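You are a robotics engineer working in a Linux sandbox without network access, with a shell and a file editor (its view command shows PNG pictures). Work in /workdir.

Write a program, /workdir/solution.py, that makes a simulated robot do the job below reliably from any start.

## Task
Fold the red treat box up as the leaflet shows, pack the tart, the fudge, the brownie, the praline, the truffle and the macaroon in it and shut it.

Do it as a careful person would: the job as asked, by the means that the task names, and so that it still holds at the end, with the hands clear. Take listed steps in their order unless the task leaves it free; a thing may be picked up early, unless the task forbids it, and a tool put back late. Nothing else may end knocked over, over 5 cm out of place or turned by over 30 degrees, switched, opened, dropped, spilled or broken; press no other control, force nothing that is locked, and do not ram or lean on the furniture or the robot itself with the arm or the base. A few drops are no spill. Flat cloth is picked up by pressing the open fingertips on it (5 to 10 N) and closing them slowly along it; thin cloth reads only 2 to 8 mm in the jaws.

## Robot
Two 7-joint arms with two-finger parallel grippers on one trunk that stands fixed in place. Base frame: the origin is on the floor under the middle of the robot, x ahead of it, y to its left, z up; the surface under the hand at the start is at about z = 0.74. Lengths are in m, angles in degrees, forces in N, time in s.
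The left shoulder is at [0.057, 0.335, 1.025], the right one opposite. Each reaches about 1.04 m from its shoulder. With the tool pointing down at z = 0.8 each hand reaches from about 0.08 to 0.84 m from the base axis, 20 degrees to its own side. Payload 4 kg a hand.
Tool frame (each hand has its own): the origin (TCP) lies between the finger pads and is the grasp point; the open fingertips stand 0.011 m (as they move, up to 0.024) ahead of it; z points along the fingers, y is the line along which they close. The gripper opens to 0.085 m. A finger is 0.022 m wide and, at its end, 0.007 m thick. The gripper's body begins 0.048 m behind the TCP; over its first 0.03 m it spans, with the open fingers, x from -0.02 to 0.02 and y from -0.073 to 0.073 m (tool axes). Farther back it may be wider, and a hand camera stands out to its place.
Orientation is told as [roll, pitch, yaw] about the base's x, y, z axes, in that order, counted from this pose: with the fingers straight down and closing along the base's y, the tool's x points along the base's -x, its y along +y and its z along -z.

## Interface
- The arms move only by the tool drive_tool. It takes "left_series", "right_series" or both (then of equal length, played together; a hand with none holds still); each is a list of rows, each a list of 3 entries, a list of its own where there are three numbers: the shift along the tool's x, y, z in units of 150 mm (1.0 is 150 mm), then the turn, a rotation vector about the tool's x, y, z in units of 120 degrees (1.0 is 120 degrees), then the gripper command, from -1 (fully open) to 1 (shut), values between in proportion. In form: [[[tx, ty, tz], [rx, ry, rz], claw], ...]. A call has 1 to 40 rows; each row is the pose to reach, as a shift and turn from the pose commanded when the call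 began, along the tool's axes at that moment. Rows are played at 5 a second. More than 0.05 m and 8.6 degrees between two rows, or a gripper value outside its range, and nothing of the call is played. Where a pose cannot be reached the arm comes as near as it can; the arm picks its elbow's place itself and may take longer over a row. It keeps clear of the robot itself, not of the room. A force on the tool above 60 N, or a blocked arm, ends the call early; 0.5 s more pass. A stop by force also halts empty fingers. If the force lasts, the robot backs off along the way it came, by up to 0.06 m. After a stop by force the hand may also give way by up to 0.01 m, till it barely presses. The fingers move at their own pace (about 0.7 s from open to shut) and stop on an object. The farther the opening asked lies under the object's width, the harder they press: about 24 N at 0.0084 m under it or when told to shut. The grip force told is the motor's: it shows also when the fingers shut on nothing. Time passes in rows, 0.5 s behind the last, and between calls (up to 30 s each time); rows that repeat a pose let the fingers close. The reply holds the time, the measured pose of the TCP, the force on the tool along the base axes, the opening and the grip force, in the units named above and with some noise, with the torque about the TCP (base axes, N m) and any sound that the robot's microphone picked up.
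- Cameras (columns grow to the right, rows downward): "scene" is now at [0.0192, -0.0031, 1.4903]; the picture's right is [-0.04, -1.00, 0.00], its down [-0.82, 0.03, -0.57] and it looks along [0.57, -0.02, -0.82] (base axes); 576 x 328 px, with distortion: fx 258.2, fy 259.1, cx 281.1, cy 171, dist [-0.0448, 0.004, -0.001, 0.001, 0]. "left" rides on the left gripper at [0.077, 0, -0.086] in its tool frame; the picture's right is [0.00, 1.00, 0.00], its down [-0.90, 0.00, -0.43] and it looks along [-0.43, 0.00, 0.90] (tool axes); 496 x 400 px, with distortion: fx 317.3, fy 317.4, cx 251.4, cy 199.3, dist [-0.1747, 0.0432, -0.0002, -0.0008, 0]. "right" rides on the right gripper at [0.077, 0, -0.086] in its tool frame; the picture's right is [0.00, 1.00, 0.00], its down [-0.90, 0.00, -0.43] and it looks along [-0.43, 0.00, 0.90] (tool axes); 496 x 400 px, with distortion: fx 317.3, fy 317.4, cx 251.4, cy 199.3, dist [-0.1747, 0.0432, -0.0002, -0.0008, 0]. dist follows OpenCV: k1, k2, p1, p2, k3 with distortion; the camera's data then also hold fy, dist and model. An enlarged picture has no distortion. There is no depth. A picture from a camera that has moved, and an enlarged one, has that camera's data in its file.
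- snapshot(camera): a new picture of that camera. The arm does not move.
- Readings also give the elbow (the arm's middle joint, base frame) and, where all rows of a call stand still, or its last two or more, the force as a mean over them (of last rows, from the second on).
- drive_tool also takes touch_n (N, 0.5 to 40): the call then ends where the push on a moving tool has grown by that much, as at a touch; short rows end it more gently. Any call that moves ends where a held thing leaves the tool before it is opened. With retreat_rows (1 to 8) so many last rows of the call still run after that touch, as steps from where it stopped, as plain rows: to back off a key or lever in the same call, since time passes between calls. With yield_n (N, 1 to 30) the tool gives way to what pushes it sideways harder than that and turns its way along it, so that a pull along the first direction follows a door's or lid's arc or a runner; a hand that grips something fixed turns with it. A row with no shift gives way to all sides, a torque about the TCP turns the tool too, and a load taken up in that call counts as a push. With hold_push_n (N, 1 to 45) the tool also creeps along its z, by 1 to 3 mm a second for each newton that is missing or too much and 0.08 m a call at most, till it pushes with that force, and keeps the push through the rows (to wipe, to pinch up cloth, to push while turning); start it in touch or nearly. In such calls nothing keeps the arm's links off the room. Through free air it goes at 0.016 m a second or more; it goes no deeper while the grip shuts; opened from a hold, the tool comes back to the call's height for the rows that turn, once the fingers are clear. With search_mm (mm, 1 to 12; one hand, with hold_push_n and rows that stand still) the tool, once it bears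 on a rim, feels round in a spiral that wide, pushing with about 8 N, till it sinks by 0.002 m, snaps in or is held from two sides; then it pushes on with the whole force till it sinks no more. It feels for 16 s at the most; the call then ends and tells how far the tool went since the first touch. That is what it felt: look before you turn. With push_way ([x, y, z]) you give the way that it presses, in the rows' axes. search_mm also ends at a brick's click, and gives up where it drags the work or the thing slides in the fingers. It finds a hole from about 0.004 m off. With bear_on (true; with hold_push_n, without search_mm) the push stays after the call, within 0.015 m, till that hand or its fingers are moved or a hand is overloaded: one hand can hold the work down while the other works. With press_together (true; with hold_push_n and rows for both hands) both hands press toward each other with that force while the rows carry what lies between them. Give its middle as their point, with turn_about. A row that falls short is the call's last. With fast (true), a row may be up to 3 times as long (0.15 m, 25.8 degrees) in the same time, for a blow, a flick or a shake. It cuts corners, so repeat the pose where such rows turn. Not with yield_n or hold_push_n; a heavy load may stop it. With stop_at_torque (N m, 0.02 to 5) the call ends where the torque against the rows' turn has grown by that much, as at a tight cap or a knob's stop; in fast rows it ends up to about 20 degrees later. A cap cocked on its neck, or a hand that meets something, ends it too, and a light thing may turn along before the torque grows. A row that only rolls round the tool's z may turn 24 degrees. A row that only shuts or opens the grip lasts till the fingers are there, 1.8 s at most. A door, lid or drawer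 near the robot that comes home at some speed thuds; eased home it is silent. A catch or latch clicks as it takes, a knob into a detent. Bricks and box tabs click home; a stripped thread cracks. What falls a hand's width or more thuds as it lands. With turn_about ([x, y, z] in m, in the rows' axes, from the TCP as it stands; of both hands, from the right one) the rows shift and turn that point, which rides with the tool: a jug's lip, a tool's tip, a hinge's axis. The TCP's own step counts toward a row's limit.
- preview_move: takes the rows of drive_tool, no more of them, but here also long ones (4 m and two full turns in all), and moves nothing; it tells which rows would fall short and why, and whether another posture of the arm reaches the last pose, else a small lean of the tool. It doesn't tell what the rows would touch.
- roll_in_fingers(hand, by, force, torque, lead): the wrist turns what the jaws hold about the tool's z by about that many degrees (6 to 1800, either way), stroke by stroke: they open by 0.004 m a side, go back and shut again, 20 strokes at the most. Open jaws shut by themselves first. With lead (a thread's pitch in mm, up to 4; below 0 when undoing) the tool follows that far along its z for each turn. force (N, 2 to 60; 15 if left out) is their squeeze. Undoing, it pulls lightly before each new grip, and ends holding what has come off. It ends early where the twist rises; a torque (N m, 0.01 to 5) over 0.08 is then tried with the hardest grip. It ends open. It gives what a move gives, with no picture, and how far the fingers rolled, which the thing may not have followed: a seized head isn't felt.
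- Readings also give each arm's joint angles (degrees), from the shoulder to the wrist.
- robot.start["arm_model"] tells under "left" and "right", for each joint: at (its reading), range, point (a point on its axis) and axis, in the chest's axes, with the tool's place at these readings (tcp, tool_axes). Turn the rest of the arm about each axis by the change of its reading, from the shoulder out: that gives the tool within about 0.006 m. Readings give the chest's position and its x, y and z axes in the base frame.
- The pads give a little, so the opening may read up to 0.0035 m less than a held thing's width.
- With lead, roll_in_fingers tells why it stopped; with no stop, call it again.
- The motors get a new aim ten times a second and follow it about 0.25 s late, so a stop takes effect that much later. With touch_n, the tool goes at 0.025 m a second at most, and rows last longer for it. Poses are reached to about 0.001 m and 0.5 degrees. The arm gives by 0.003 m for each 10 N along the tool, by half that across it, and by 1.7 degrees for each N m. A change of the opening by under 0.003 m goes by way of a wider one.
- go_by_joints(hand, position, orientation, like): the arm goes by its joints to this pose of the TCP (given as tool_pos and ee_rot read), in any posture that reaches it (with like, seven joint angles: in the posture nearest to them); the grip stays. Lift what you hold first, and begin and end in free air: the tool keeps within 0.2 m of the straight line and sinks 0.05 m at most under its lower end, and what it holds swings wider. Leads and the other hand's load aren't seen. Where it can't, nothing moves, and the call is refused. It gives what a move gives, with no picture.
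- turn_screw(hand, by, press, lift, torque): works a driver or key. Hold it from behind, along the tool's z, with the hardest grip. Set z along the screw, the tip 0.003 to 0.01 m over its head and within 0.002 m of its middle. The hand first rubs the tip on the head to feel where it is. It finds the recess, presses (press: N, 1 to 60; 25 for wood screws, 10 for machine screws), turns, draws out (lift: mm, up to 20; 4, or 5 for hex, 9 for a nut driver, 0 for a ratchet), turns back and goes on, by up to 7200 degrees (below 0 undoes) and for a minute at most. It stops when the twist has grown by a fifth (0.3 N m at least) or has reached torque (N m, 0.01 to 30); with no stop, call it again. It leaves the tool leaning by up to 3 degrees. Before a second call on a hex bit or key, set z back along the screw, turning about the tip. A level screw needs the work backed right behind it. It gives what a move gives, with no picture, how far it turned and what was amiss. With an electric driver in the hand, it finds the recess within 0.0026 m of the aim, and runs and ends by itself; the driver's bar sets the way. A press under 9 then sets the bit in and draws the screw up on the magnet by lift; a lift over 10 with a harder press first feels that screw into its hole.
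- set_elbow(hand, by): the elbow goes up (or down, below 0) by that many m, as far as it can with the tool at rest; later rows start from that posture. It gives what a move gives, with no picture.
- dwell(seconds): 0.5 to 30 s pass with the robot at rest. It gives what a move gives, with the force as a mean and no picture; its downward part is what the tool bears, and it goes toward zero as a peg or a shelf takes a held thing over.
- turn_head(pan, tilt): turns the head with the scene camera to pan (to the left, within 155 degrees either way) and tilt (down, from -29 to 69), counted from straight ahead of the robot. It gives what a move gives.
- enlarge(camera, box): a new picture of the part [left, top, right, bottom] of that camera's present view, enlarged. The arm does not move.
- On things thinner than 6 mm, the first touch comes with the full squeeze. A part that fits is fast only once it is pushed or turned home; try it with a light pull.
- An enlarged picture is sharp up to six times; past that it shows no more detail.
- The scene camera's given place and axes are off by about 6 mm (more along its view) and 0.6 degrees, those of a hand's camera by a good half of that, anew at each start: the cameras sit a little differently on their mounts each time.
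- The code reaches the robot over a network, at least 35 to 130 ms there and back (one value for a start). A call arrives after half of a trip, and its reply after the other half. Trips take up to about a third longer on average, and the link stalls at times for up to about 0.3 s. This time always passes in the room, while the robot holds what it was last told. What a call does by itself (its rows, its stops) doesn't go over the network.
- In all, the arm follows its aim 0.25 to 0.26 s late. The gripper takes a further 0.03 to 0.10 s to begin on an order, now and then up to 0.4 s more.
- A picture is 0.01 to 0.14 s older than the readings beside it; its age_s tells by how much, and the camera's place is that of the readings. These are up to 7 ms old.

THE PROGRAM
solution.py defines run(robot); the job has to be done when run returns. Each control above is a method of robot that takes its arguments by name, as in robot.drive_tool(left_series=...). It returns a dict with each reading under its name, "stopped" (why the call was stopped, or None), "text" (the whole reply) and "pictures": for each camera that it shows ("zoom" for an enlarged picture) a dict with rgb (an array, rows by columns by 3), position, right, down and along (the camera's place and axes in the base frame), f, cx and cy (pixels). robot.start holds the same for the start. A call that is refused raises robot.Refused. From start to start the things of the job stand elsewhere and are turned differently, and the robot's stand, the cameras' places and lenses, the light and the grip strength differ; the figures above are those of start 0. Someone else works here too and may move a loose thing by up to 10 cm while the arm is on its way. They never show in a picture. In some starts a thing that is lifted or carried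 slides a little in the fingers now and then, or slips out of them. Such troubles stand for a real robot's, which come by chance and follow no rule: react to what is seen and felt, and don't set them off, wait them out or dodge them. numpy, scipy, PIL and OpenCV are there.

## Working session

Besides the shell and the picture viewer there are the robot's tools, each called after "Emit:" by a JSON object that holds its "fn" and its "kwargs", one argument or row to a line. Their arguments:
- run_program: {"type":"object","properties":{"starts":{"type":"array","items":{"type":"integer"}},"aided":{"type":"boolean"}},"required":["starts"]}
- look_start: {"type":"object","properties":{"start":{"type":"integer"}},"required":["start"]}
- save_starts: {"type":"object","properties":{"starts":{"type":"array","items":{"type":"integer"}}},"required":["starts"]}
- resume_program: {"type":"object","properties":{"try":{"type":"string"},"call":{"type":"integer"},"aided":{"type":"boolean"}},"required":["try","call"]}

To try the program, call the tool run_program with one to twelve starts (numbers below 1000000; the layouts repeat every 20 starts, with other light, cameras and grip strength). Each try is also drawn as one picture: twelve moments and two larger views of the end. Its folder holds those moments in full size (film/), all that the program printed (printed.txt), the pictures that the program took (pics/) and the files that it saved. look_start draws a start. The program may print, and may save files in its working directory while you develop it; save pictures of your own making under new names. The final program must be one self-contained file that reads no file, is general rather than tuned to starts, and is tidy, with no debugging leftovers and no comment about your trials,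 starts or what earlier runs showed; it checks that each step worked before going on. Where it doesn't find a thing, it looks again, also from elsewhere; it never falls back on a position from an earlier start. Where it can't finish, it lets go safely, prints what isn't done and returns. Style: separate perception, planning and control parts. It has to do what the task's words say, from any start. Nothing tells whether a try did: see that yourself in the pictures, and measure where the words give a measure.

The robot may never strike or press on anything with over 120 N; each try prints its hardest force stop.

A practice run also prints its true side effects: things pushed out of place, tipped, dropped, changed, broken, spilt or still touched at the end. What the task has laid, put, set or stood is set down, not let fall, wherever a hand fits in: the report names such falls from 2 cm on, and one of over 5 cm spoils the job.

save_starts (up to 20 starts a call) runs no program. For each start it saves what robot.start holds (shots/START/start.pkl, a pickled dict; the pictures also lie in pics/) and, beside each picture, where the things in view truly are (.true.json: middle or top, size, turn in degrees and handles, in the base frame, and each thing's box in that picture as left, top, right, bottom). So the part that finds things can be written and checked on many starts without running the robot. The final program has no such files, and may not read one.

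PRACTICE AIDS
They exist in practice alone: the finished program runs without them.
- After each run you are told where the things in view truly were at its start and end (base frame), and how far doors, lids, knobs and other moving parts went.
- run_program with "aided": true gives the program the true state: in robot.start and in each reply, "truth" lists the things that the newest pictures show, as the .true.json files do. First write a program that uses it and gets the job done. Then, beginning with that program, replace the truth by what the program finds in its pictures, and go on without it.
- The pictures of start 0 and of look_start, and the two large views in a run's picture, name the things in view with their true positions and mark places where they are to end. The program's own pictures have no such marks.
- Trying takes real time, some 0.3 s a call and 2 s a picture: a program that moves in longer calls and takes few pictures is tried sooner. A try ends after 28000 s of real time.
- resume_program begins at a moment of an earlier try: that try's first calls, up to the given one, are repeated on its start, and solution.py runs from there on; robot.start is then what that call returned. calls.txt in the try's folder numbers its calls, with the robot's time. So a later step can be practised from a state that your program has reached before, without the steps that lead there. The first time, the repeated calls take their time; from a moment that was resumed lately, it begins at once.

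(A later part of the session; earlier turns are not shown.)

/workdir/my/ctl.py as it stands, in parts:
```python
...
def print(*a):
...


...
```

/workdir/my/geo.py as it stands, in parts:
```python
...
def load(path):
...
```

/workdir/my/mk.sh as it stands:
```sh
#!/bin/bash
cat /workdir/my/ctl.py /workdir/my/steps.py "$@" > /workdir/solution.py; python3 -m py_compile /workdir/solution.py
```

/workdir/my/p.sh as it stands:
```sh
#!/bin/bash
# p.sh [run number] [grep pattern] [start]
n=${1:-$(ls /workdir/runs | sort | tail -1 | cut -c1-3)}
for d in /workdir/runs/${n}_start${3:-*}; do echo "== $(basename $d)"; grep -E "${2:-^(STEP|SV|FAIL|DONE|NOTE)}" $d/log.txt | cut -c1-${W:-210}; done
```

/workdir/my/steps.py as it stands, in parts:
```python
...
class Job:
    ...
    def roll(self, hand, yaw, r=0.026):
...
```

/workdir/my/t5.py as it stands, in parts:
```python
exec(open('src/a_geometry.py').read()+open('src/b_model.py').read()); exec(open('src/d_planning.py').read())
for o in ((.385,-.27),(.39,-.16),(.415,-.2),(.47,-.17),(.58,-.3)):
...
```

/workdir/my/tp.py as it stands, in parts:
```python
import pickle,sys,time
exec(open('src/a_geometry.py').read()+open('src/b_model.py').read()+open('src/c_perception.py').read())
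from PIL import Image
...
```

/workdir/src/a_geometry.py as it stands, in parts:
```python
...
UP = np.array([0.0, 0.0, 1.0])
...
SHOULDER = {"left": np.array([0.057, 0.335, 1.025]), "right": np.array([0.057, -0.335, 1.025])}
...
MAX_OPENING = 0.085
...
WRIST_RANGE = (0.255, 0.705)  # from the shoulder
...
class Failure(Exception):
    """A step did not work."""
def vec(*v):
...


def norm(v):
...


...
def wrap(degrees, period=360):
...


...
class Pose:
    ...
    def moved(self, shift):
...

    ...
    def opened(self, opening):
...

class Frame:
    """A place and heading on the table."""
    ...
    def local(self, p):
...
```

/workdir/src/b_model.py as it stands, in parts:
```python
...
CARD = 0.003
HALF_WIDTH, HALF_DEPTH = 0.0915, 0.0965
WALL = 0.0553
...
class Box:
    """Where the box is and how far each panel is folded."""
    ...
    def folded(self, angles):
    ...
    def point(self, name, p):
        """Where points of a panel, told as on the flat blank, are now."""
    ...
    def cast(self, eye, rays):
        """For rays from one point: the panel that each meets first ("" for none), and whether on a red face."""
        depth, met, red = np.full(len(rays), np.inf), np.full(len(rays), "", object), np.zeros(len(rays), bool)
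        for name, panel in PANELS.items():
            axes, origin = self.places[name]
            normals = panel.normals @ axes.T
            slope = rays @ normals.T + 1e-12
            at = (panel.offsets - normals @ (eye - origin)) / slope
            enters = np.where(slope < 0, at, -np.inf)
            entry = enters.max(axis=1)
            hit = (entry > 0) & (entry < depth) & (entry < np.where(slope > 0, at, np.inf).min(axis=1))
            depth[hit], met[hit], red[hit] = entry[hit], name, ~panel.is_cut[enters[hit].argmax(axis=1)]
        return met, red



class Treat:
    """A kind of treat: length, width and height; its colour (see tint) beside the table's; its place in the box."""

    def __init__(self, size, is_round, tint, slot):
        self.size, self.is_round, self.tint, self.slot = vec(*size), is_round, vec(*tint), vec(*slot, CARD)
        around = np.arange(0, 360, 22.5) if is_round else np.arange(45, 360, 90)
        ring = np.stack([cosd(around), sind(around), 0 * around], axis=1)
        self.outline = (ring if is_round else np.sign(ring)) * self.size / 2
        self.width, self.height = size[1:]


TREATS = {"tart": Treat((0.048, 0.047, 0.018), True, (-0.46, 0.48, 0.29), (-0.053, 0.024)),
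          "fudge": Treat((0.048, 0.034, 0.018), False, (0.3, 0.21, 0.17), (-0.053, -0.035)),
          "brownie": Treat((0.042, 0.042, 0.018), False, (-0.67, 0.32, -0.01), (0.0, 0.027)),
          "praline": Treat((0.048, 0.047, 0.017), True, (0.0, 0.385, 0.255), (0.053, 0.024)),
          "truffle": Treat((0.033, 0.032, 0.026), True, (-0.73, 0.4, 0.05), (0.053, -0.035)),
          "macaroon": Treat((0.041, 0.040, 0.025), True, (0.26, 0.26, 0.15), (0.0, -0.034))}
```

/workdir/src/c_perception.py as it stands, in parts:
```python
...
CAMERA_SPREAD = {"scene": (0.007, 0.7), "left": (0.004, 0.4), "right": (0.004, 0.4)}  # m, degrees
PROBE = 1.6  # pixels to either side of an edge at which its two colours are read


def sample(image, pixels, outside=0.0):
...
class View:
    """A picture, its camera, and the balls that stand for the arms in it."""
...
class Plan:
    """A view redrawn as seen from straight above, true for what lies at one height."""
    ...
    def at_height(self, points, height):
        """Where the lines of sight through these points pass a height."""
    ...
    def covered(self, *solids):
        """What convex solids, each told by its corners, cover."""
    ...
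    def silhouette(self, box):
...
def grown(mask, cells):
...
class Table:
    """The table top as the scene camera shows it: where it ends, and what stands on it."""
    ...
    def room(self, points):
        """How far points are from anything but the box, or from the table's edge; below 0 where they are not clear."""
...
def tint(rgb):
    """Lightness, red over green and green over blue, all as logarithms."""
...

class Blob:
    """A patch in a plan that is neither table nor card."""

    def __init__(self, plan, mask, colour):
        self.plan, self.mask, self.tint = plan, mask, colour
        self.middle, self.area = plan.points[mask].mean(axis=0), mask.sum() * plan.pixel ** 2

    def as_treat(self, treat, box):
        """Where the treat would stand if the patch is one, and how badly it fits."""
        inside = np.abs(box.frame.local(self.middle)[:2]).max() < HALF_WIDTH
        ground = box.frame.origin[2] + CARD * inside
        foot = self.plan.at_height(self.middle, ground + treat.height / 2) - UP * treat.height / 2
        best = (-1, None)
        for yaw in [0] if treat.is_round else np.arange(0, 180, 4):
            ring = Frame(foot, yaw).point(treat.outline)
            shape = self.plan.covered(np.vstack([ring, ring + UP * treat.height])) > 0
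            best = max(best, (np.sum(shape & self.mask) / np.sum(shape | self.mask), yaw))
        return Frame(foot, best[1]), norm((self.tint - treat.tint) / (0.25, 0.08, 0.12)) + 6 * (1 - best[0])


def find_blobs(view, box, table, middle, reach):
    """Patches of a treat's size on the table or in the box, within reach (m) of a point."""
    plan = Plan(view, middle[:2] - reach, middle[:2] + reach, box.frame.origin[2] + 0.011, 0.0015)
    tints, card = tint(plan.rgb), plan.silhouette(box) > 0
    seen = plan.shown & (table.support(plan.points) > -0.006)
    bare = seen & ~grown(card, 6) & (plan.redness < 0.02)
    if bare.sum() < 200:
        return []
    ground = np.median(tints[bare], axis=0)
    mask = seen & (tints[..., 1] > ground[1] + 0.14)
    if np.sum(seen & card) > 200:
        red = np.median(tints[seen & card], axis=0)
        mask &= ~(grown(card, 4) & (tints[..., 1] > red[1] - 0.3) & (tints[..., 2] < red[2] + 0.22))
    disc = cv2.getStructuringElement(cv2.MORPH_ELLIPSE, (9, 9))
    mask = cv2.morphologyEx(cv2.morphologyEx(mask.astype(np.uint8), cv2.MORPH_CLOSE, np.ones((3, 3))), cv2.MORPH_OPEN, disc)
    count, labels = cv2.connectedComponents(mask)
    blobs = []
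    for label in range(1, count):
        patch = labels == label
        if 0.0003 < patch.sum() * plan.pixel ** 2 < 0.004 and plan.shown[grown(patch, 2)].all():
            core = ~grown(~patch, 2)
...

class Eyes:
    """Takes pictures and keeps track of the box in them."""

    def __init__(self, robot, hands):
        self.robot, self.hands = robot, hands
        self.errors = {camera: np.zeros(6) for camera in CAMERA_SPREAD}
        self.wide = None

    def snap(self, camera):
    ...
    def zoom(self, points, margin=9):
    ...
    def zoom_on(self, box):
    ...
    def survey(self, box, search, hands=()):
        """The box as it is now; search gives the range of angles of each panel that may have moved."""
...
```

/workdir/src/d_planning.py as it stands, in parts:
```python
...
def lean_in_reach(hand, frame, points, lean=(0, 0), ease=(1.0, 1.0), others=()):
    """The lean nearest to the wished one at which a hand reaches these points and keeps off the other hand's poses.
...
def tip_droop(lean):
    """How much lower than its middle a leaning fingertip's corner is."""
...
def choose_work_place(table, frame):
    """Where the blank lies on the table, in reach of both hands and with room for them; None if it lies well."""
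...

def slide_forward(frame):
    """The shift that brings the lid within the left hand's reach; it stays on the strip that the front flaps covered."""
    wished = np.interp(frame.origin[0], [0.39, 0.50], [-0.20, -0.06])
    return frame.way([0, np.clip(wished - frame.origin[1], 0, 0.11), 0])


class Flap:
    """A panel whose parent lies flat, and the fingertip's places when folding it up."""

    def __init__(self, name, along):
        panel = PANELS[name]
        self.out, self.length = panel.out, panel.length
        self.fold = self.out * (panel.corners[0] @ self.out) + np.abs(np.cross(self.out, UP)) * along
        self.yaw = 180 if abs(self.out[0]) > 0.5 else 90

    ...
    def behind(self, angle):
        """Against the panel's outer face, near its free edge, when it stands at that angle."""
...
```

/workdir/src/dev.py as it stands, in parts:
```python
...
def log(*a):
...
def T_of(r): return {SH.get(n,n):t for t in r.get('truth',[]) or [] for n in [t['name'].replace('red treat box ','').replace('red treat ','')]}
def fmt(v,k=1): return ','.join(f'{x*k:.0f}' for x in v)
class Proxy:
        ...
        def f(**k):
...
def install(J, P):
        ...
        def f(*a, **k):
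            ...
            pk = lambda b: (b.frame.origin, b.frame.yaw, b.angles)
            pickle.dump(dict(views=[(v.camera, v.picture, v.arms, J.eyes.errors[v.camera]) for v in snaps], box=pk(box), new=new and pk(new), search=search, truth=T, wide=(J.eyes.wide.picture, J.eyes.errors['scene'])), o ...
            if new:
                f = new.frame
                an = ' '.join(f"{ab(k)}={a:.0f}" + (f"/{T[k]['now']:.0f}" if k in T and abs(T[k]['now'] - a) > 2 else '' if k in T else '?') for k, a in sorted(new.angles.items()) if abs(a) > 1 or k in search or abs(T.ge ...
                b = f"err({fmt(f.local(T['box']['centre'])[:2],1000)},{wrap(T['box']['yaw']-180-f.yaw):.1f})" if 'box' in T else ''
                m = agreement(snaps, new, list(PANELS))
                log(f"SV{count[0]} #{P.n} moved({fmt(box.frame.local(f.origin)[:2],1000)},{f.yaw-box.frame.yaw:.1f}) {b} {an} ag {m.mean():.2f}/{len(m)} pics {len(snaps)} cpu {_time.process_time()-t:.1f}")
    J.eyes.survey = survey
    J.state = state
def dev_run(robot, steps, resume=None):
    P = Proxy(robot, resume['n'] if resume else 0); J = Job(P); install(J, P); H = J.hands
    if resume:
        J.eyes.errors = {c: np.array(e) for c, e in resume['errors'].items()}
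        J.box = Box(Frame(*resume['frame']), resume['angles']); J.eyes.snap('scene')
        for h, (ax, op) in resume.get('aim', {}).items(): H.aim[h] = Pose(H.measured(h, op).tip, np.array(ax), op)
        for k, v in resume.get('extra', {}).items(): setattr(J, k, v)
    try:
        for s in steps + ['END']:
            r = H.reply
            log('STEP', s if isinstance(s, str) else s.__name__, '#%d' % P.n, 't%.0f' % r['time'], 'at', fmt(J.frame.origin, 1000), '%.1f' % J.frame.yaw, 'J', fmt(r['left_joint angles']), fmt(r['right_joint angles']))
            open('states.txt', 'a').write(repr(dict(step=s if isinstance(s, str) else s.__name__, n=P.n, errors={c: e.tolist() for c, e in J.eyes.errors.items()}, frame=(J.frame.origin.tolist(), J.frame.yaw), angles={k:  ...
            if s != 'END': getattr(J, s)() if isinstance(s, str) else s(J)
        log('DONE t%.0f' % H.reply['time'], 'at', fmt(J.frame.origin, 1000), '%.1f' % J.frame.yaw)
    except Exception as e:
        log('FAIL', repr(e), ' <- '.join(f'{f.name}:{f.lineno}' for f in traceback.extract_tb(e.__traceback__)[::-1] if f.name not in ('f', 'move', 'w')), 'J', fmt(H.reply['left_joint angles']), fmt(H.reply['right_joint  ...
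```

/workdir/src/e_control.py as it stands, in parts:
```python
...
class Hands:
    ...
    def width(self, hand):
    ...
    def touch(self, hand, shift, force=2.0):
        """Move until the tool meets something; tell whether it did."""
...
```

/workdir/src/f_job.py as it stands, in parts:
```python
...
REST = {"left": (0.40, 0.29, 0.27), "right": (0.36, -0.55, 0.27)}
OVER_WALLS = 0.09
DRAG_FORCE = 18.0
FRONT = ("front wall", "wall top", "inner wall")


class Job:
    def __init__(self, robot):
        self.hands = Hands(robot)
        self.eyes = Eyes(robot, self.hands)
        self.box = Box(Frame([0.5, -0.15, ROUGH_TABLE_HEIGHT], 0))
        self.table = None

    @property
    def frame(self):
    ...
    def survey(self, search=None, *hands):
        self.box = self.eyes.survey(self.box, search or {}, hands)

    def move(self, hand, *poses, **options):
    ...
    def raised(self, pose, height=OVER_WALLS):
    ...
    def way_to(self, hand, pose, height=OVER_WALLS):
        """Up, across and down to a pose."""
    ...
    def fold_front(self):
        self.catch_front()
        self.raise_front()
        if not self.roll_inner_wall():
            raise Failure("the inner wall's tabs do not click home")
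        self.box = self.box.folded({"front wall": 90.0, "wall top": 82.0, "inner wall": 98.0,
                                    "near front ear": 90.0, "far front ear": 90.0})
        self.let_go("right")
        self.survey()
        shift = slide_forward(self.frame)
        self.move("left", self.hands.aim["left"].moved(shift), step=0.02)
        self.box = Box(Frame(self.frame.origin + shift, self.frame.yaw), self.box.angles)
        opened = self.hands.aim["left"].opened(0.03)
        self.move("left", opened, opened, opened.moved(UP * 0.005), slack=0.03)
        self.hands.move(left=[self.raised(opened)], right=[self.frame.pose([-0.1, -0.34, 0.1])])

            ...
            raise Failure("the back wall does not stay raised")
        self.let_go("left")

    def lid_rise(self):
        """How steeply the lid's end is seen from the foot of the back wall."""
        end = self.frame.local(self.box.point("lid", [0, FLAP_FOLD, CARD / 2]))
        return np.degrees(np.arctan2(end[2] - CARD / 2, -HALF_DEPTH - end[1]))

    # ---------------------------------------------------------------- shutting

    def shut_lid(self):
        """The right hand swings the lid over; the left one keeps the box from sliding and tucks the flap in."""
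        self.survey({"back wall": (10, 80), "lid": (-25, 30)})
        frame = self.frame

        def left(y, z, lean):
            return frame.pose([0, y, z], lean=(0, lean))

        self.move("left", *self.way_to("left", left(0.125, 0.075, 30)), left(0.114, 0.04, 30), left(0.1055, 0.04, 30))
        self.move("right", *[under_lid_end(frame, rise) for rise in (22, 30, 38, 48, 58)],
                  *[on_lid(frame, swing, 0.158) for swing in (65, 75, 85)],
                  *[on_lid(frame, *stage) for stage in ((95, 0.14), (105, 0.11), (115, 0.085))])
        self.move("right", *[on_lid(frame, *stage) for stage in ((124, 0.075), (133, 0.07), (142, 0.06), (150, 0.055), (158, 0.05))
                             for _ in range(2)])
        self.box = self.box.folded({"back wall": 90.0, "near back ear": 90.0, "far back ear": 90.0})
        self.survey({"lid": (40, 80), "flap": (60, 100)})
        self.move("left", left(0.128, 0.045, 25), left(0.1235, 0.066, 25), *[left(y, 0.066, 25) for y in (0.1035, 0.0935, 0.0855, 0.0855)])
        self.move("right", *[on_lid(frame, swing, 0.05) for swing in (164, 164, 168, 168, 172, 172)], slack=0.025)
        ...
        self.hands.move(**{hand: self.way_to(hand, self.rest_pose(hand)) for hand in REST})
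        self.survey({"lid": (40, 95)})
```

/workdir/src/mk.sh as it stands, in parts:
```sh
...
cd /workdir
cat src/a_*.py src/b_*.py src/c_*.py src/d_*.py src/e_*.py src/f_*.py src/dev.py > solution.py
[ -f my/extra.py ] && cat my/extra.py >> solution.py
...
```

View /workdir/my/m1.png

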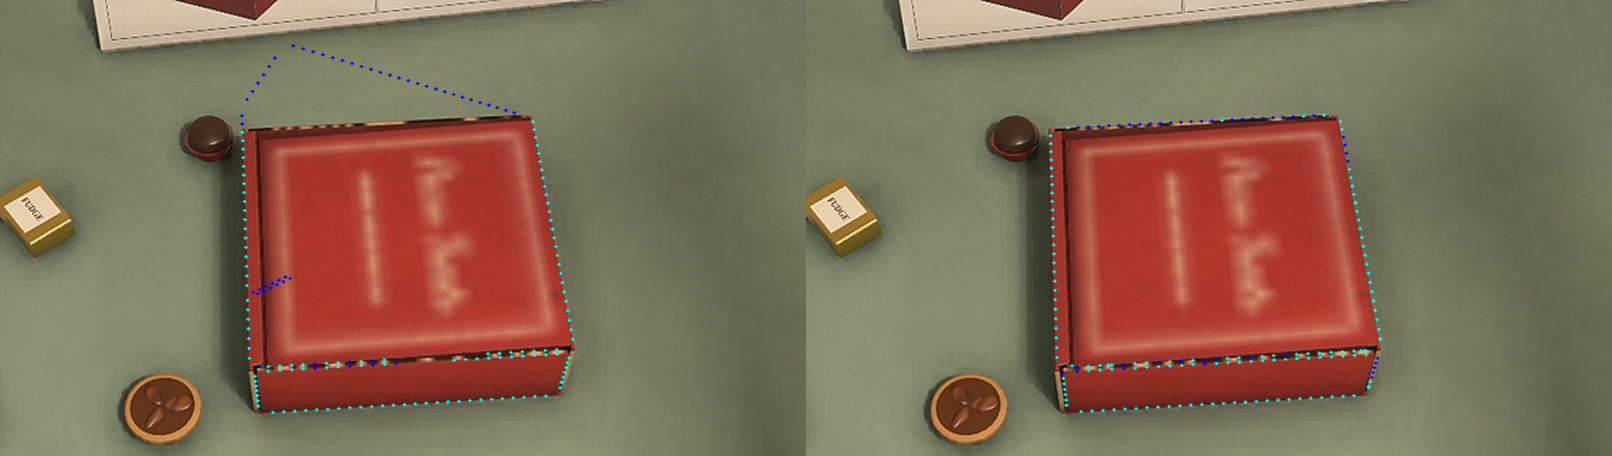

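```bash
cd /workdir && python3 - <<'E'
import re
def sub(path, old, new, count=1):
    s=open(path).read(); assert old in s, (path, old); open(path,'w').write(s.replace(old,new,count))

# ---- model
sub('src/b_model.py', '''        return met, red



class Treat:''', '''        return met, red

    def encloses(self, point):
        return np.abs(self.frame.local(point)[:2]).max() < HALF_WIDTH


# --------------------------------------------------------------------------------------
# The treats; where one stands is told by a Frame under its middle, x along its length
# --------------------------------------------------------------------------------------


class Treat:''')
sub('src/b_model.py', '''        self.width, self.height = size[1:]
''', '''        self.width, self.height = size[1:]

    def corners(self, place):
        ring = place.point(self.outline)
        return np.vstack([ring, ring + UP * self.height])

    def distance(self, place, points):
        """How far points are from the treat."""
        x, y, z = np.moveaxis(np.abs(place.local(points)), -1, 0)
        half = self.size / 2
        return np.maximum(np.hypot(x, y) - half[0] if self.is_round else np.maximum(x - half[0], y - half[1]), z - self.height)
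''')

# ---- perception
s=open('src/c_perception.py').read()
a=s.index('class Blob:'); b=s.index('class Eyes:')
s=s[:a]+'''class Blob:
    """A patch in a plan that is neither table nor card."""

    def __init__(self, plan, mask, colour):
        self.plan, self.mask, self.tint = plan, mask, colour
        self.middle = plan.points[mask].mean(axis=0)

    def as_treat(self, treat, box):
        """Where the treat would stand if the patch is one, and how badly it fits."""
        ground = box.frame.origin[2] + CARD * box.encloses(self.middle)
        foot = self.plan.at_height(self.middle, ground + treat.height / 2) - UP * treat.height / 2
        best = (-1, None)
        for yaw in [0] if treat.is_round else np.arange(0, 180, 4):
            shape = self.plan.covered(treat.corners(Frame(foot, yaw))) > 0
            best = max(best, (np.sum(shape & self.mask) / np.sum(shape | self.mask), yaw))
        return Frame(foot, best[1]), norm((self.tint - treat.tint) / (0.25, 0.08, 0.12)) + 6 * (1 - best[0])


def find_blobs(view, box, table, middle, reach, known):
    """Patches of a treat's size on the table or in the box, within reach (m) of a point, apart from known treats."""
    plan = Plan(view, middle[:2] - reach, middle[:2] + reach, box.frame.origin[2] + 0.011, 0.0015)
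    tints, card, support = tint(plan.rgb), plan.silhouette(box) > 0, table.support(plan.points)
    seen = plan.shown & (support > 0)
    bare = seen & ~grown(card, 6) & (plan.redness < 0.02)
    if bare.sum() < 200:
        return []
    ground = np.median(tints[bare], axis=0)
    mask = seen & (tints[..., 1] > ground[1] + 0.14)
    mask &= plan.covered(*(TREATS[name].corners(place) for name, place in known.items())) == 0
    reds = tints[seen & card & (plan.redness > 0.3)]
    if len(reds) > 200:
        red = np.median(reds, axis=0)
        mask &= ~(grown(card, 4) & (tints[..., 1] > red[1] - 0.3) & (tints[..., 2] < red[2] + 0.22))
    disc = cv2.getStructuringElement(cv2.MORPH_ELLIPSE, (9, 9))
    mask = cv2.morphologyEx(cv2.morphologyEx(mask.astype(np.uint8), cv2.MORPH_CLOSE, np.ones((3, 3))), cv2.MORPH_OPEN, disc)
    count, labels = cv2.connectedComponents(mask)
    blobs = []
    for label in range(1, count):
        patch = labels == label
        whole = plan.shown[grown(patch, 2)].all() and patch[1:-1, 1:-1].sum() == patch.sum()
        if whole and 0.0003 < patch.sum() * plan.pixel ** 2 < 0.004 and support[patch].mean() > 0.015:
            blobs.append(Blob(plan, patch, tint(plan.rgb[~grown(~patch, 2)].mean(axis=0)) - ground))
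    return blobs


def name_blobs(blobs, expected, box):
    """Where the treats stand that these patches can be; expected gives the last place of each, or None."""
    names, places = list(expected), {}
    misfit = np.full((len(blobs), len(names)), WORST_MISFIT)
    for i, j in np.ndindex(misfit.shape):
        last = expected[names[j]]
        places[i, j], own = blobs[i].as_treat(TREATS[names[j]], box)
        misfit[i, j] = min(WORST_MISFIT, own - (last is not None and norm(last.origin - places[i, j].origin) < 0.025))
    return {names[j]: places[i, j] for i, j in zip(*linear_sum_assignment(misfit)) if misfit[i, j] < WORST_MISFIT}


def red_beyond(view, box):
    """The area (m2) of card that a view shows close round the model's outline, but outside it."""
    plan = Plan(view, box.frame.origin[:2] - 0.25, box.frame.origin[:2] + 0.25, box.frame.origin[2], 0.001)
    card = plan.silhouette(box)
    return np.sum(grown(card, 25) & ~grown(card, 4) & plan.shown & (plan.redness > 0.26)) * plan.pixel ** 2


'''+s[b:]
s=s.replace('''PROBE = 1.6  # pixels to either side of an edge at which its two colours are read
''','''PROBE = 1.6  # pixels to either side of an edge at which its two colours are read
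WORST_MISFIT = 4.5
''')
open('src/c_perception.py','w').write(s.rstrip()+'\n')

# ---- planning
s=open('src/d_planning.py').read().rstrip()+'\n'
a=s.index('def slide_forward'); b=s.index('class Flap:')
s=s[:a]+'''def slide_forward(table, frame):
    """The shift that brings the lid within the left hand's reach, as far as the treats leave room."""
    shifts = np.arange(0, max(0.001, np.interp(frame.origin[0], [0.39, 0.50], [-0.20, -0.06]) - frame.origin[1]), 0.005)
    fronts = frame.point([[[x, HALF_DEPTH + shift, 0] for x in np.linspace(-HALF_WIDTH, HALF_WIDTH, 13)] for shift in shifts])
    clear = np.logical_and.accumulate((table.room(fronts).min(axis=1) > 0.04) | (shifts < 0.085))
    return frame.way([0, shifts[clear].max(), 0])


'''+s[b:]
s+='''

FINGER = [(0.0, 0.0075, 0.011), (0.007, 0.013, 0.0135), (0.022, 0.014, 0.0135), (0.036, 0.022, 0.0195),
          (0.044, 0.027, 0.0195), (0.051, 0.0315, 0.0195), (0.07, 0.0315, 0.0195)]  # up from its tip, thickness, half width
PITCHES = (0, 5, -5, 10, -10, 15, 20, 25, 30)
TAKING_PLAY, LEAVING_PLAY = 0.014, 0.007  # by which the jaws stand wider than a treat
CARRY_LOW, CARRY_HIGH = 0.04, 0.076


def clearance(points, frame, others):
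    """How far points are from the walls of the open box, from its lid and from other treats."""
    x, y, z = np.moveaxis(frame.local(points), -1, 0)
    walls = np.abs(np.maximum(np.abs(x) - HALF_WIDTH, np.abs(y + 0.002) - 0.092)) - CARD
    gaps = [np.maximum(walls, z - WALL - CARD), np.maximum(np.abs(x) - HALF_WIDTH, y + 0.115)]
    return np.min(gaps + [TREATS[name].distance(place, points) for name, place in others.items()], axis=0)


def gripping(place, pitch, opening):
    """The jaws round a treat, closing along y of its place, the wrist leaning back by the pitch."""
    return place.pose([0, 0, 0.003 + tip_droop((pitch, 0))], lean=(-pitch, 0), opening=opening)


def hand_fit(origins, yaw, pitch, opening, frame, others):
    """For the left hand gripping at each of these places: its clearance, and a cost for being out of reach."""
    pose = gripping(Frame(np.zeros(3), yaw), pitch, opening)
    outside = [pose.behind(up, x * half, side * (opening / 2 + thick))
               for up, thick, half in FINGER for x in (-1, 0, 1) for side in (-1, 1)]
    spans = np.linalg.norm(origins[:, None] + pose.wrist + np.outer([0, CARRY_HIGH], UP) - SHOULDER["left"], axis=-1)
    misses = np.abs(spans - np.clip(spans, *WRIST_RANGE)).max(axis=1)
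    return clearance(origins[:, None] + outside, frame, others).min(axis=1), (misses / 0.004) ** 2


def choose_grasp(treat, place, pitch, frame, table, others):
    """The cost and the heading of the best way to take a treat at this pitch, and the hand's clearance there."""
    options = []
    for yaw in np.arange(-120, 111, 10) if treat.is_round else wrap(place.yaw + np.arange(0, 360, 90)):
        across = abs(wrap(yaw - place.yaw, 180)) < 45 or treat.size[0] - treat.width < 0.004
        if across and -120 <= yaw <= 110:
            grasp = Frame(place.origin, yaw)
            gap, cost = hand_fit(place.origin[None], yaw, pitch, treat.width + TAKING_PLAY, frame, others)
            camera_out = max(0.0, -table.support(grasp.point([[0.1, 0, 0]]))[0])
            cost = cost[0] + (max(0.0, 0.012 - gap[0]) / 0.003) ** 2 + (yaw / 70) ** 2 + min(camera_out / 0.02, 2)
            options.append((cost, grasp, gap[0]))
    return min(options, key=lambda option: option[0])


def choose_slot(treat, pitch, frame, others):
    """The cost and the place of the best room for a treat in the box, as near to its own slot as can be."""
    shifts = np.stack(np.meshgrid(*[np.arange(-0.12, 0.121, 0.004)] * 2, [0.0]), axis=-1).reshape(-1, 3)
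    shifts = shifts[np.abs(treat.slot + shifts)[:, :2].max(axis=1) < 0.081 - treat.size[0] / 2]
    origins, options = frame.point(treat.slot + shifts), []
    for turned in (0, -90, 90):
        yaw = frame.yaw + turned
        gap, cost = hand_fit(origins, yaw, pitch, treat.width + LEAVING_PLAY, frame, others)
        body = np.vstack([treat.outline, (treat.outline + np.roll(treat.outline, 1, axis=0)) / 2, np.zeros(3)])
        gap = np.minimum(gap, clearance(origins[:, None] + Frame(UP * 0.001, yaw).point(body), frame, others).min(axis=1))
        cost += (np.maximum(0.002 - gap, 0) / 0.001) ** 2 + np.linalg.norm(shifts, axis=1) / 0.004 + abs(turned) / 20
        options.append((cost.min(), Frame(origins[cost.argmin()], yaw)))
    return min(options, key=lambda option: option[0])


class Transfer:
    """How a treat is taken and where it is put. The hand keeps its pitch, so that the treat stays level."""

    def __init__(self, treat, place, frame, table, others):
        options = []
        for pitch in PITCHES:
            taking, grasp, gap = choose_grasp(treat, place, pitch, frame, table, others)
            putting, slot = choose_slot(treat, pitch, frame, others)
            options.append((taking + putting + abs(pitch) / 8, pitch, grasp, gap, slot))
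        _, self.pitch, self.grasp, self.gap, self.slot = min(options, key=lambda option: option[0])

    def carrying(self, frame, start, opening):
        """The way from a place to over the slot: low over the table, higher over the walls."""
        way = []
        for share in np.linspace(0, 1, 2 + int(norm(self.slot.origin - start.origin) / 0.025)):
            place = Frame(start.origin + (self.slot.origin - start.origin) * share, start.yaw + (self.slot.yaw - start.yaw) * share)
            height = np.interp(np.abs(frame.local(place.origin)[:2]).max() - HALF_DEPTH, [0.075, 0.11], [CARRY_HIGH, CARRY_LOW])
            way.append(gripping(Frame([*place.origin[:2], frame.origin[2] + height - 0.003], place.yaw), self.pitch, opening))
        return way


def lies_clear(treat, place, frame):
    """Whether a treat lies in the box and out of the way of the lid's wings and flap."""
    x, y, _ = frame.local(treat.corners(place)).T
    return np.abs(x).max() < 0.085 and y.min() > -0.095 and y.max() < 0.082
'''
open('src/d_planning.py','w').write(s)

# ---- job
sub('src/f_job.py','''        self.table = None
''','''        self.table = None
        self.treats = dict.fromkeys(TREATS)  # where each was last seen
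''')
sub('src/f_job.py','''        self.box = self.eyes.survey(self.box, search or {}, hands)
''','''        """Look at the box; what is packed in it goes along if it has moved."""
        packed, before = self.packed(), self.frame
        self.box = self.eyes.survey(self.box, search or {}, hands)
        for name, place in packed.items():
            self.treats[name] = Frame(self.frame.point(before.local(place.origin)), place.yaw + self.frame.yaw - before.yaw)

    def packed(self):
        return {name: place for name, place in self.treats.items() if place and self.box.encloses(place.origin)}
''')
sub('src/f_job.py','shift = slide_forward(self.frame)','shift = slide_forward(self.table, self.frame)')
sub('src/f_job.py','''    # ---------------------------------------------------------------- shutting
''','''    # ---------------------------------------------------------------- packing

    def note_treats(self, view, middle, reach, sought):
        """Bring the places of the treats up to date from a view; tell whether it shows the sought one."""
        known = {name: place for name, place in self.packed().items() if name != sought}
        expected = {name: place for name, place in self.treats.items() if name not in known}
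        seen = name_blobs(find_blobs(view, self.box, self.table, middle, reach, known), expected, self.box)
        self.treats.update(seen)
        return sought in seen

    def look_from(self, point, height):
        """The left hand's view from above a point; the fingers stand open, out of the way."""
        spot = Frame([*point[:2], self.frame.origin[2]], 0)
        pose = spot.pose([0, 0, height], lean=lean_in_reach("left", spot, [0, 0, height]), opening=MAX_OPENING)
        self.move("left", self.raised(self.hands.aim["left"]), pose)
        return self.eyes.snap("left")

    def search_for(self, name):
        """Look over the whole table for a treat, from ever other places."""
        area = np.array([[x, y, self.frame.origin[2]] for x in (0.2, 0.82) for y in (-0.18, 0.46)])
        for spot in (REST["left"], (0.33, 0.08), self.frame.origin, (0.6, 0.05), (0.6, 0.3)):
            from_hand = self.look_from(spot, 0.25)
            self.eyes.snap("scene")
            for view in (self.eyes.zoom(area), from_hand, self.eyes.wide):
                if self.note_treats(view, vec(0.52, 0.08), 0.42, name):
                    return True
        return False

    def plan_transfer(self, name):
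        others = {other: place for other, place in self.treats.items() if place and other != name}
        return Transfer(TREATS[name], self.treats[name], self.frame, self.table, others)

    def approach(self, name, transfer):
        """Hover over a treat and look at it from close by; tell whether it is there."""
        last = self.treats[name]
        hover = gripping(transfer.grasp, transfer.pitch, MAX_OPENING).at_height(self.frame.origin[2] + OVER_WALLS)
        self.move("left", *self.way_to("left", hover))
        self.survey()
        if not self.note_treats(self.eyes.snap("left"), last.origin, 0.17, name):
            self.treats[name] = None
            return False
        return norm(self.treats[name].origin - last.origin) < 0.03

    def pick(self, treat, transfer):
        """Close the jaws gently on a treat; tell whether they hold it."""
        hands = self.hands
        around = gripping(transfer.grasp, transfer.pitch, treat.width + TAKING_PLAY)
        self.move("left", self.raised(around), around.moved(UP * 0.07))
        hands.touch("left", around.tip - hands.aim["left"].tip)
        if norm(hands.aim["left"].tip - around.tip) < 0.004:
            self.move("left", *[around.opened(treat.width - SQUEEZE)] * 4)
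            if self.holds(treat) and hands.width("left") < treat.width + 0.005:
                return True
            self.move("left", around, around)
        self.move("left", self.raised(hands.aim["left"]))
        return False

    def holds(self, treat):
        return self.hands.width("left") > treat.width - SQUEEZE + 0.001

    def put(self, name, transfer):
        """Carry the held treat into the box and set it down there."""
        hands, treat, start = self.hands, TREATS[name], transfer.grasp
        self.treats[name] = None
        for _ in range(3):
            if self.move("left", *transfer.carrying(self.frame, start, treat.width - SQUEEZE)):
                break
            down = gripping(transfer.slot, transfer.pitch, treat.width - SQUEEZE)
            hands.touch("left", down.tip - UP * 0.004 - hands.aim["left"].tip)
            if hands.aim["left"].tip[2] < down.tip[2] + 0.012 or not self.holds(treat):
                break
            self.move("left", self.raised(hands.aim["left"]))
            self.survey(None, "left")
            start, (_, transfer.slot) = transfer.slot, choose_slot(treat, transfer.pitch, self.frame, self.packed())
        else:
            raise Failure("there is no room for the %s" % name)
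        self.move("left", *[hands.aim["left"].opened(treat.width + LEAVING_PLAY)] * 3)
        if self.box.encloses(hands.aim["left"].tip):
            self.treats[name] = transfer.slot

    def check_in_box(self, view, name):
        if not self.note_treats(view, self.frame.origin, 0.17, name):
            self.treats[name] = None

    def pack_treat(self, name):
        treat = TREATS[name]
        for _ in range(8):
            if not self.treats[name] and not self.search_for(name):
                raise Failure("the %s is not to be seen" % name)
            transfer = self.plan_transfer(name)
            in_its_slot = norm(transfer.slot.origin - transfer.grasp.origin) < 0.012
            if lies_clear(treat, self.treats[name], self.frame) and (in_its_slot or transfer.gap < 0):
                return
            if self.approach(name, transfer):
                transfer = self.plan_transfer(name)
                if self.pick(treat, transfer):
                    self.put(name, transfer)
                    self.check_in_box(self.look_from(self.frame.origin, 0.135), name)
        raise Failure("the %s does not get into the box" % name)

    def pack(self):
        for name in TREATS:
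            self.pack_treat(name)
        view = self.look_from(self.frame.origin, 0.135)
        for name in TREATS:
            self.check_in_box(view, name)
        for name in TREATS:
            if name not in self.packed():
                self.pack_treat(name)
        self.move("left", self.hands.aim["left"].opened(0.0))

    # ---------------------------------------------------------------- shutting
''')
sub('src/f_job.py','''DRAG_FORCE = 18.0
''','''DRAG_FORCE = 18.0
SQUEEZE = 0.005  # by which the jaws are told to shut beyond a treat's width
''')
sub('src/f_job.py','''        self.survey({"lid": (40, 95)})
''','''        self.box = self.box.folded({"lid": 91.0, "flap": 89.0, "near wing": 88.0, "far wing": 88.0})
        self.survey()
        log('NOTE red beyond', red_beyond(self.eyes.zoom_on(self.box), self.box) * 1e6)
''')

# ---- dev
sub('src/dev.py','''    J.eyes.survey = survey
''','''    J.eyes.survey = survey
    note = J.note_treats
    def note_treats(view, middle, reach, sought):
        before = dict(J.treats); t = _time.process_time(); ok = note(view, middle, reach, sought); T = P.fresh; count[0] += 1
        pk = lambda f: f and (f.origin, f.yaw)
        pickle.dump(dict(view=(view.camera, view.picture, view.arms, J.eyes.errors[view.camera]), box=(J.frame.origin, J.frame.yaw, J.box.angles), middle=middle, reach=reach, sought=sought, before={n: pk(p) for n, p in before.items()}, truth=dict(P.truth), top=J.table.top), open(f'tr{count[0]:02d}.pkl', 'wb'))
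        def one(n, p):
            if n not in P.truth: return n[:4] + '?'
            e = J.frame.local(p.origin) - J.frame.local(P.truth[n]['centre'])
            return f"{n[:4]}({fmt(e[:2],1000)}" + ('' if TREATS[n].is_round else f",{wrap(p.yaw - P.truth[n]['yaw'], 90):.0f}") + ')'
        log(f"TR{count[0]} #{P.n} {view.camera} {sought}={ok} err", ' '.join(one(n, p) for n, p in J.treats.items() if p is not before[n]), f"true({fmt(J.frame.local(P.truth[sought]['centre']),1000) if sought in P.truth else ''}) cpu {_time.process_time()-t:.1f}")
        return ok
    J.note_treats = note_treats
    pick = J.pick
    def pick_(treat, tr):
        log(f"NOTE pick pitch {tr.pitch} yaw {tr.grasp.yaw:.0f} gap {tr.gap*1000:.0f} at ({fmt(tr.grasp.origin[:2],1000)}) slot ({fmt(J.frame.local(tr.slot.origin)[:2],1000)},{tr.slot.yaw-J.frame.yaw:.0f})"); return pick(treat, tr)
    J.pick = pick_
''')
sub('src/dev.py','''        for k, v in resume.get('extra', {}).items(): setattr(J, k, v)
''','''        for n, p in resume.get('treats', {}).items(): J.treats[n] = p and Frame(*p)
        J.table = Table(J.eyes.wide, J.box)
        if 'table' in resume:
            import zlib, base64
            J.table.top, J.table.free = pickle.loads(zlib.decompress(base64.b64decode(resume['table'])))
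''')
sub('src/dev.py','''for h in SHOULDER})) + '\\n')''','''for h in SHOULDER}, treats={n: p and (p.origin.tolist(), p.yaw) for n, p in J.treats.items()}, **(dict(table=__import__('base64').b64encode(__import__('zlib').compress(pickle.dumps((J.table.top, J.table.free))))) if J.table else {}))) + '\\n')''')
E
sed -i 's/\^(STEP|SV|FAIL|DONE|NOTE)/^(STEP|SV|TR|FAIL|DONE|NOTE)/' my/p.sh
cat > my/t8.py <<'E'
__name__='x'
exec(open('my/tp.py').read()); exec(open('src/d_planning.py').read())
import json
for s in range(20):
    st=pickle.load(open(f'shots/{s}/start.pkl','rb'))
    T=T_of(json.load(open(f'shots/{s}/pics/000_scene.true.json'))['things']); b=T['box']
    v=View('scene',st['pictures']['scene'],[],np.zeros(6))
    box=Box(Frame([*b['centre'][:2],.74],b['yaw']%360-180))
    tb=Table(v,box); g=choose_work_place(tb,box.frame) or box.frame
    sh=slide_forward(tb,g); f=Frame(g.origin+sh,g.yaw)
    P={n:Frame([*T[n]['centre'][:2],.74],T[n]['yaw']) for n in TREATS}; out=[]; t=time.time()
    for n in TREATS:
        tr=Transfer(TREATS[n],P[n],f,tb,{k:p for k,p in P.items() if k!=n}); P[n]=tr.slot
        d=(f.local(tr.slot.origin)-TREATS[n].slot)[:2]*1000
        gap,c=hand_fit(tr.slot.origin[None],tr.slot.yaw,tr.pitch,TREATS[n].width+LEAVING_PLAY,f,{k:p for k,p in P.items() if k!=n})
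        c2=hand_fit(tr.grasp.origin[None],tr.grasp.yaw,tr.pitch,.05,f,{})[1]
        out.append(f"{n[:2]} p{tr.pitch} y{tr.grasp.yaw:.0f} g{tr.gap*1000:.0f}/{gap[0]*1000:.0f}"+(f" d{d.round()}" if norm(d)>1 else '')+(f" T{tr.slot.yaw-f.yaw:.0f}" if abs(tr.slot.yaw-f.yaw)>1 else '')+(f" R{4*c[0]**.5:.0f}/{4*c2[0]**.5:.0f}" if c[0]+c2[0]>.5 else ''))
    print(s,np.round(g.origin[:2],3),round(g.yaw),round(sh[1],3),' | '.join(out),round((time.time()-t)/6,2))
E
python3 my/t8.py
```

```text
0 [ 0.545 -0.18 ] -3 0.08 ta p0 y-40 g14/4 | fu p0 y10 g79/2 | br p0 y28 g34/4 | pr p0 y0 g42/4 | tr p10 y0 g107/3 | ma p0 y0 g122/2 0.33
1 [ 0.565 -0.29 ] 6 0.099 ta p0 y-40 g13/4 | fu p10 y87 g34/2 | br p5 y40 g61/4 | pr p15 y0 g147/4 | tr p30 y0 g42/3 | ma p20 y0 g182/2 0.32
2 [ 0.425 -0.19 ] 0 0.03 ta p0 y0 g22/4 | fu p0 y85 g39/1 | br p0 y-12 g18/4 | pr p0 y0 g64/4 | tr p0 y0 g101/2 | ma p0 y0 g114/2 0.33
3 [ 0.495 -0.22 ] 0 0.08 ta p0 y0 g56/4 | fu p0 y71 g68/1 | br p0 y40 g155/4 | pr p0 y0 g29/4 | tr p5 y0 g37/3 | ma p0 y0 g73/2 0.31
4 [ 0.54 -0.26] 0 0.09 ta p0 y0 g20/4 | fu p0 y-11 g98/1 | br p0 y-9 g28/4 | pr p10 y0 g34/4 | tr p20 y0 g288/3 | ma p10 y0 g69/2 0.34
5 [ 0.485 -0.2  ] 0 0.115 ta p0 y0 g13/4 | fu p0 y-9 g25/2 | br p0 y64 g24/4 | pr p0 y0 g49/4 | tr p0 y0 g110/3 | ma p0 y0 g149/2 0.34
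6 [ 0.44 -0.2 ] 0 0.06 ta p0 y0 g19/4 | fu p0 y51 g128/1 | br p0 y-17 g25/4 | pr p0 y0 g66/4 | tr p0 y0 g51/2 | ma p0 y0 g103/2 0.34
7 [ 0.39 -0.16] 0 0.0 ta p0 y0 g62/4 | fu p0 y-80 g100/1 | br p0 y-22 g25/4 | pr p0 y0 g62/4 | tr p0 y0 g237/2 | ma p0 y0 g182/2 0.34
8 [ 0.52 -0.17] 0 0.1 ta p0 y10 g13/4 | fu p0 y68 g32/2 | br p0 y4 g100/4 | pr p5 y0 g27/4 | tr p0 y0 g20/3 | ma p0 y0 g194/2 0.33
9 [ 0.405 -0.16 ] 0 0.0 ta p0 y0 g28/4 | fu p0 y27 g76/1 | br p0 y17 g44/4 | pr p0 y0 g67/4 | tr p0 y0 g113/2 | ma p0 y0 g279/2 0.32
10 [ 0.49 -0.22] -3 0.08 ta p0 y0 g26/4 | fu p0 y47 g53/2 | br p0 y14 g24/4 | pr p0 y0 g93/4 | tr p5 y0 g39/3 | ma p0 y0 g138/2 0.32
11 [ 0.469 -0.21 ] 1 0.1 ta p0 y0 g21/4 | fu p0 y42 g78/1 | br p0 y0 g42/4 | pr p0 y0 g36/4 | tr p0 y0 g184/3 | ma p0 y0 g20/2 0.33
12 [ 0.515 -0.24 ] 3 0.175 ta p0 y0 g61/4 | fu p0 y31 g48/2 | br p0 y19 g78/4 | pr p0 y0 g37/4 | tr p0 y0 g124/3 | ma p0 y0 g256/2 0.33
13 [ 0.415 -0.2  ] 3 0.03 ta p0 y10 g13/4 | fu p0 y64 g88/2 | br p0 y-4 g83/4 | pr p0 y0 g43/4 | tr p0 y0 g17/3 | ma p0 y0 g173/2 0.32
14 [ 0.465 -0.17 ] 0 0.065 ta p0 y0 g13/4 | fu p0 y20 g11/1 | br p0 y-11 g41/4 | pr p0 y0 g46/4 | tr p0 y0 g125/2 | ma p0 y0 g22/2 0.33
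15 [ 0.385 -0.27 ] 0 0.065 ta p0 y0 g55/4 | fu p0 y12 g33/1 | br p0 y-15 g83/4 | pr p0 y0 g175/4 | tr p0 y0 g28/2 | ma p0 y0 g141/2 0.33
16 [ 0.505 -0.26 ] 0 0.08 ta p0 y0 g53/4 | fu p-5 y59 g-1/2 | br p0 y13 g32/4 | pr p5 y0 g33/4 | tr p15 y0 g66/3 | ma p5 y0 g139/2 0.31
17 [ 0.475 -0.17 ] 0 0.075 ta p0 y0 g27/4 | fu p0 y35 g28/2 | br p0 y17 g110/4 | pr p0 y0 g49/4 | tr p0 y0 g30/3 | ma p0 y0 g253/2 0.3
18 [ 0.52 -0.17] 0 0.105 ta p10 y-20 g101/4 | fu p0 y63 g16/2 | br p0 y29 g75/4 | pr p0 y0 g75/4 | tr p0 y0 g42/3 | ma p0 y0 g17/2 0.32
19 [ 0.43 -0.19] 0 0.04 ta p0 y0 g37/4 | fu p0 y-76 g83/1 | br p0 y-29 g71/4 | pr p0 y0 g15/4 | tr p-5 y0 g72/3 | ma p0 y0 g263/2 0.31
```

```bash
cd /workdir && python3 - <<'E'
s=open('src/d_planning.py').read()
a=s.index('def slide_forward'); b=s.index('class Flap:')
s=s[:a]+'''def slide_forward(table, frame):
    """The shift that brings the lid within the left hand's reach and leaves room to take the treats."""
    wished = max(0.0, np.interp(frame.origin[0], [0.39, 0.50], [-0.20, -0.06]) - frame.origin[1])
    needs = [(x, y, 0.048) for x in np.linspace(-HALF_WIDTH, HALF_WIDTH, 9) for y in np.linspace(-0.03, HALF_DEPTH, 6)]
    needs = np.array(needs + [(-0.15, -0.24, 0.01), (0.205, -0.24, 0.008)])
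    shifts = np.stack(np.meshgrid(np.arange(-0.02, 0.031, 0.005), np.arange(0, wished + 0.001, 0.005), [0.0]), axis=-1).reshape(-1, 3)
    crowding = np.maximum(needs[:, 2] - table.room(frame.point(shifts[:, None] + needs * (1, 1, 0))), 0).max(axis=1)
    costs = (crowding / 0.005) ** 2 + ((wished - shifts[:, 1]) / 0.025) ** 2 + (shifts[:, 0] / 0.012) ** 2
    return frame.way(shifts[costs.argmin()])


'''+s[b:]
open('src/d_planning.py','w').write(s)
E
sed -i 's/round(sh\[1\],3)/np.round(f.origin[:2],3)/' my/t8.py; python3 my/t8.py | cut -c1-170; src/mk.sh "['pack','shut_lid']" shut_lid 043_start17
```

```text
0 [ 0.545 -0.18 ] -3 [ 0.549 -0.105] ta p0 y0 g14/4 | fu p0 y10 g79/2 | br p0 y28 g34/4 | pr p0 y0 g42/4 | tr p10 y0 g107/3 | ma p0 y0 g127/2 0.3
1 [ 0.565 -0.29 ] 6 [ 0.555 -0.191] ta p0 y-40 g13/4 | fu p10 y87 g34/2 | br p5 y40 g61/4 | pr p15 y0 g147/4 | tr p30 y0 g42/3 | ma p20 y0 g182/2 0.29
2 [ 0.425 -0.19 ] 0 [ 0.425 -0.155] ta p0 y0 g22/4 | fu p0 y85 g39/1 | br p0 y-12 g18/4 | pr p0 y0 g64/4 | tr p0 y0 g101/2 | ma p0 y0 g114/2 0.29
3 [ 0.495 -0.22 ] 0 [ 0.495 -0.185] ta p0 y0 g56/4 | fu p0 y71 g68/1 | br p0 y40 g155/4 | pr p5 y0 g28/4 | tr p15 y0 g72/3 | ma p5 y0 g118/2 0.29
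4 [ 0.54 -0.26] 0 [ 0.545 -0.17 ] ta p0 y0 g20/4 | fu p0 y-11 g98/1 | br p0 y-9 g28/4 | pr p10 y0 g34/4 | tr p20 y0 g288/3 | ma p10 y0 g69/2 0.3
5 [ 0.485 -0.2  ] 0 [ 0.485 -0.09 ] ta p0 y0 g13/4 | fu p0 y-9 g25/2 | br p0 y-26 g11/4 | pr p0 y0 g49/4 | tr p0 y0 g115/3 | ma p0 y0 g154/2 0.33
6 [ 0.44 -0.2 ] 0 [ 0.44 -0.17] ta p0 y0 g19/4 | fu p0 y51 g128/1 | br p0 y-17 g25/4 | pr p0 y0 g66/4 | tr p0 y0 g51/2 | ma p0 y0 g133/2 0.31
7 [ 0.39 -0.16] 0 [ 0.39 -0.16] ta p0 y0 g62/4 | fu p0 y-80 g100/1 | br p0 y-22 g25/4 | pr p0 y0 g62/4 | tr p0 y0 g237/2 | ma p0 y0 g182/2 0.32
8 [ 0.52 -0.17] 0 [ 0.515 -0.075] ta p0 y10 g13/4 | fu p0 y68 g32/2 | br p0 y4 g105/4 | pr p5 y0 g27/4 | tr p0 y0 g25/3 | ma p0 y0 g199/2 0.34
9 [ 0.405 -0.16 ] 0 [ 0.41 -0.16] ta p0 y0 g28/4 | fu p0 y27 g76/1 | br p0 y17 g44/4 | pr p0 y0 g67/4 | tr p0 y0 g113/2 | ma p0 y0 g279/2 0.34
10 [ 0.49 -0.22] -3 [ 0.476 -0.104] ta p0 y0 g26/4 | fu p0 y47 g53/2 | br p0 y14 g19/4 | pr p0 y0 g85/4 | tr p0 y0 g43/2 | ma p0 y0 g103/2 0.34
11 [ 0.469 -0.21 ] 1 [ 0.462 -0.11 ] ta p0 y0 g21/4 | fu p0 y42 g78/1 | br p0 y0 g42/4 | pr p0 y0 g36/4 | tr p0 y0 g184/3 | ma p0 y0 g25/2 0.35
12 [ 0.515 -0.24 ] 3 [ 0.506 -0.06 ] ta p0 y0 g61/4 | fu p0 y31 g48/2 | br p0 y19 g73/4 | pr p0 y0 g37/4 | tr p0 y0 g124/2 | ma p0 y0 g251/2 0.34
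13 [ 0.415 -0.2  ] 3 [ 0.414 -0.18 ] ta p0 y10 g13/4 | fu p0 y64 g88/2 | br p0 y-4 g83/4 | pr p0 y0 g43/4 | tr p0 y0 g17/3 | ma p0 y0 g183/2 0.34
14 [ 0.465 -0.17 ] 0 [ 0.455 -0.17 ] ta p0 y0 g13/4 | fu p0 y20 g11/1 | br p0 y-11 g41/4 | pr p0 y0 g46/4 | tr p5 y0 g173/3 | ma p0 y0 g87/2 0.34
15 [ 0.385 -0.27 ] 0 [ 0.385 -0.27 ] ta p0 y0 g55/4 | fu p5 y12 g96/2 | br p0 y-15 g83/4 | pr p0 y0 g175/4 | tr p20 y0 g28/3 | ma p10 y0 g129/2 0.31
16 [ 0.505 -0.26 ] 0 [ 0.535 -0.125] ta p0 y0 g53/4 | fu p20 y59 g8/2 d[4. 0.] | br p0 y-77 g15/4 | pr p0 y0 g33/4 | tr p10 y0 g65/3 | ma p0 y0 g84/2 0.32
17 [ 0.475 -0.17 ] 0 [ 0.475 -0.095] ta p0 y0 g27/4 | fu p0 y35 g28/2 | br p0 y17 g110/4 | pr p0 y0 g49/4 | tr p0 y0 g30/3 | ma p0 y0 g253/2 0.32
18 [ 0.52 -0.17] 0 [ 0.52  -0.065] ta p10 y-20 g101/4 | fu p0 y63 g16/2 | br p0 y29 g75/4 | pr p0 y0 g75/4 | tr p0 y0 g42/3 | ma p0 y0 g17/2 0.31
19 [ 0.43 -0.19] 0 [ 0.43 -0.15] ta p0 y0 g37/4 | fu p0 y-76 g83/1 | br p0 y-29 g71/4 | pr p0 y0 g15/4 | tr p-5 y0 g72/3 | ma p0 y0 g263/2 0.3
resume 043_start17 call 230 t 355.5
```

```bash
cd /workdir && python3 - <<'E'
s=open('src/d_planning.py').read()
a=s.index('    needs = [(x, y, 0.048)'); b=s.index('class Flap:')
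s=s[:a]+'''    shifts = np.stack(np.meshgrid(np.arange(-0.02, 0.031, 0.005), np.arange(0, wished + 0.001, 0.005), [0.0]), axis=-1).reshape(-1, 3)
    costs = ((wished - shifts[:, 1]) / 0.025) ** 2 + (shifts[:, 0] / 0.012) ** 2
    tray = [(x, y, 0) for x in np.linspace(-HALF_WIDTH, HALF_WIDTH, 9) for y in np.linspace(-0.03, HALF_DEPTH, 6)]
    for spots, room in ((tray, 0.048), ([(-0.15, -0.24, 0), (0.205, -0.24, 0)], 0.008)):
        costs += (np.maximum(room - table.room(frame.point(shifts[:, None] + spots)), 0).max(axis=1) / 0.005) ** 2
    return frame.way(shifts[costs.argmin()])


'''+s[b:]
open('src/d_planning.py','w').write(s)
E
src/mk.sh "['pack','shut_lid']" shut_lid 043_start17
```

```text
resume 043_start17 call 230 t 355.5
```

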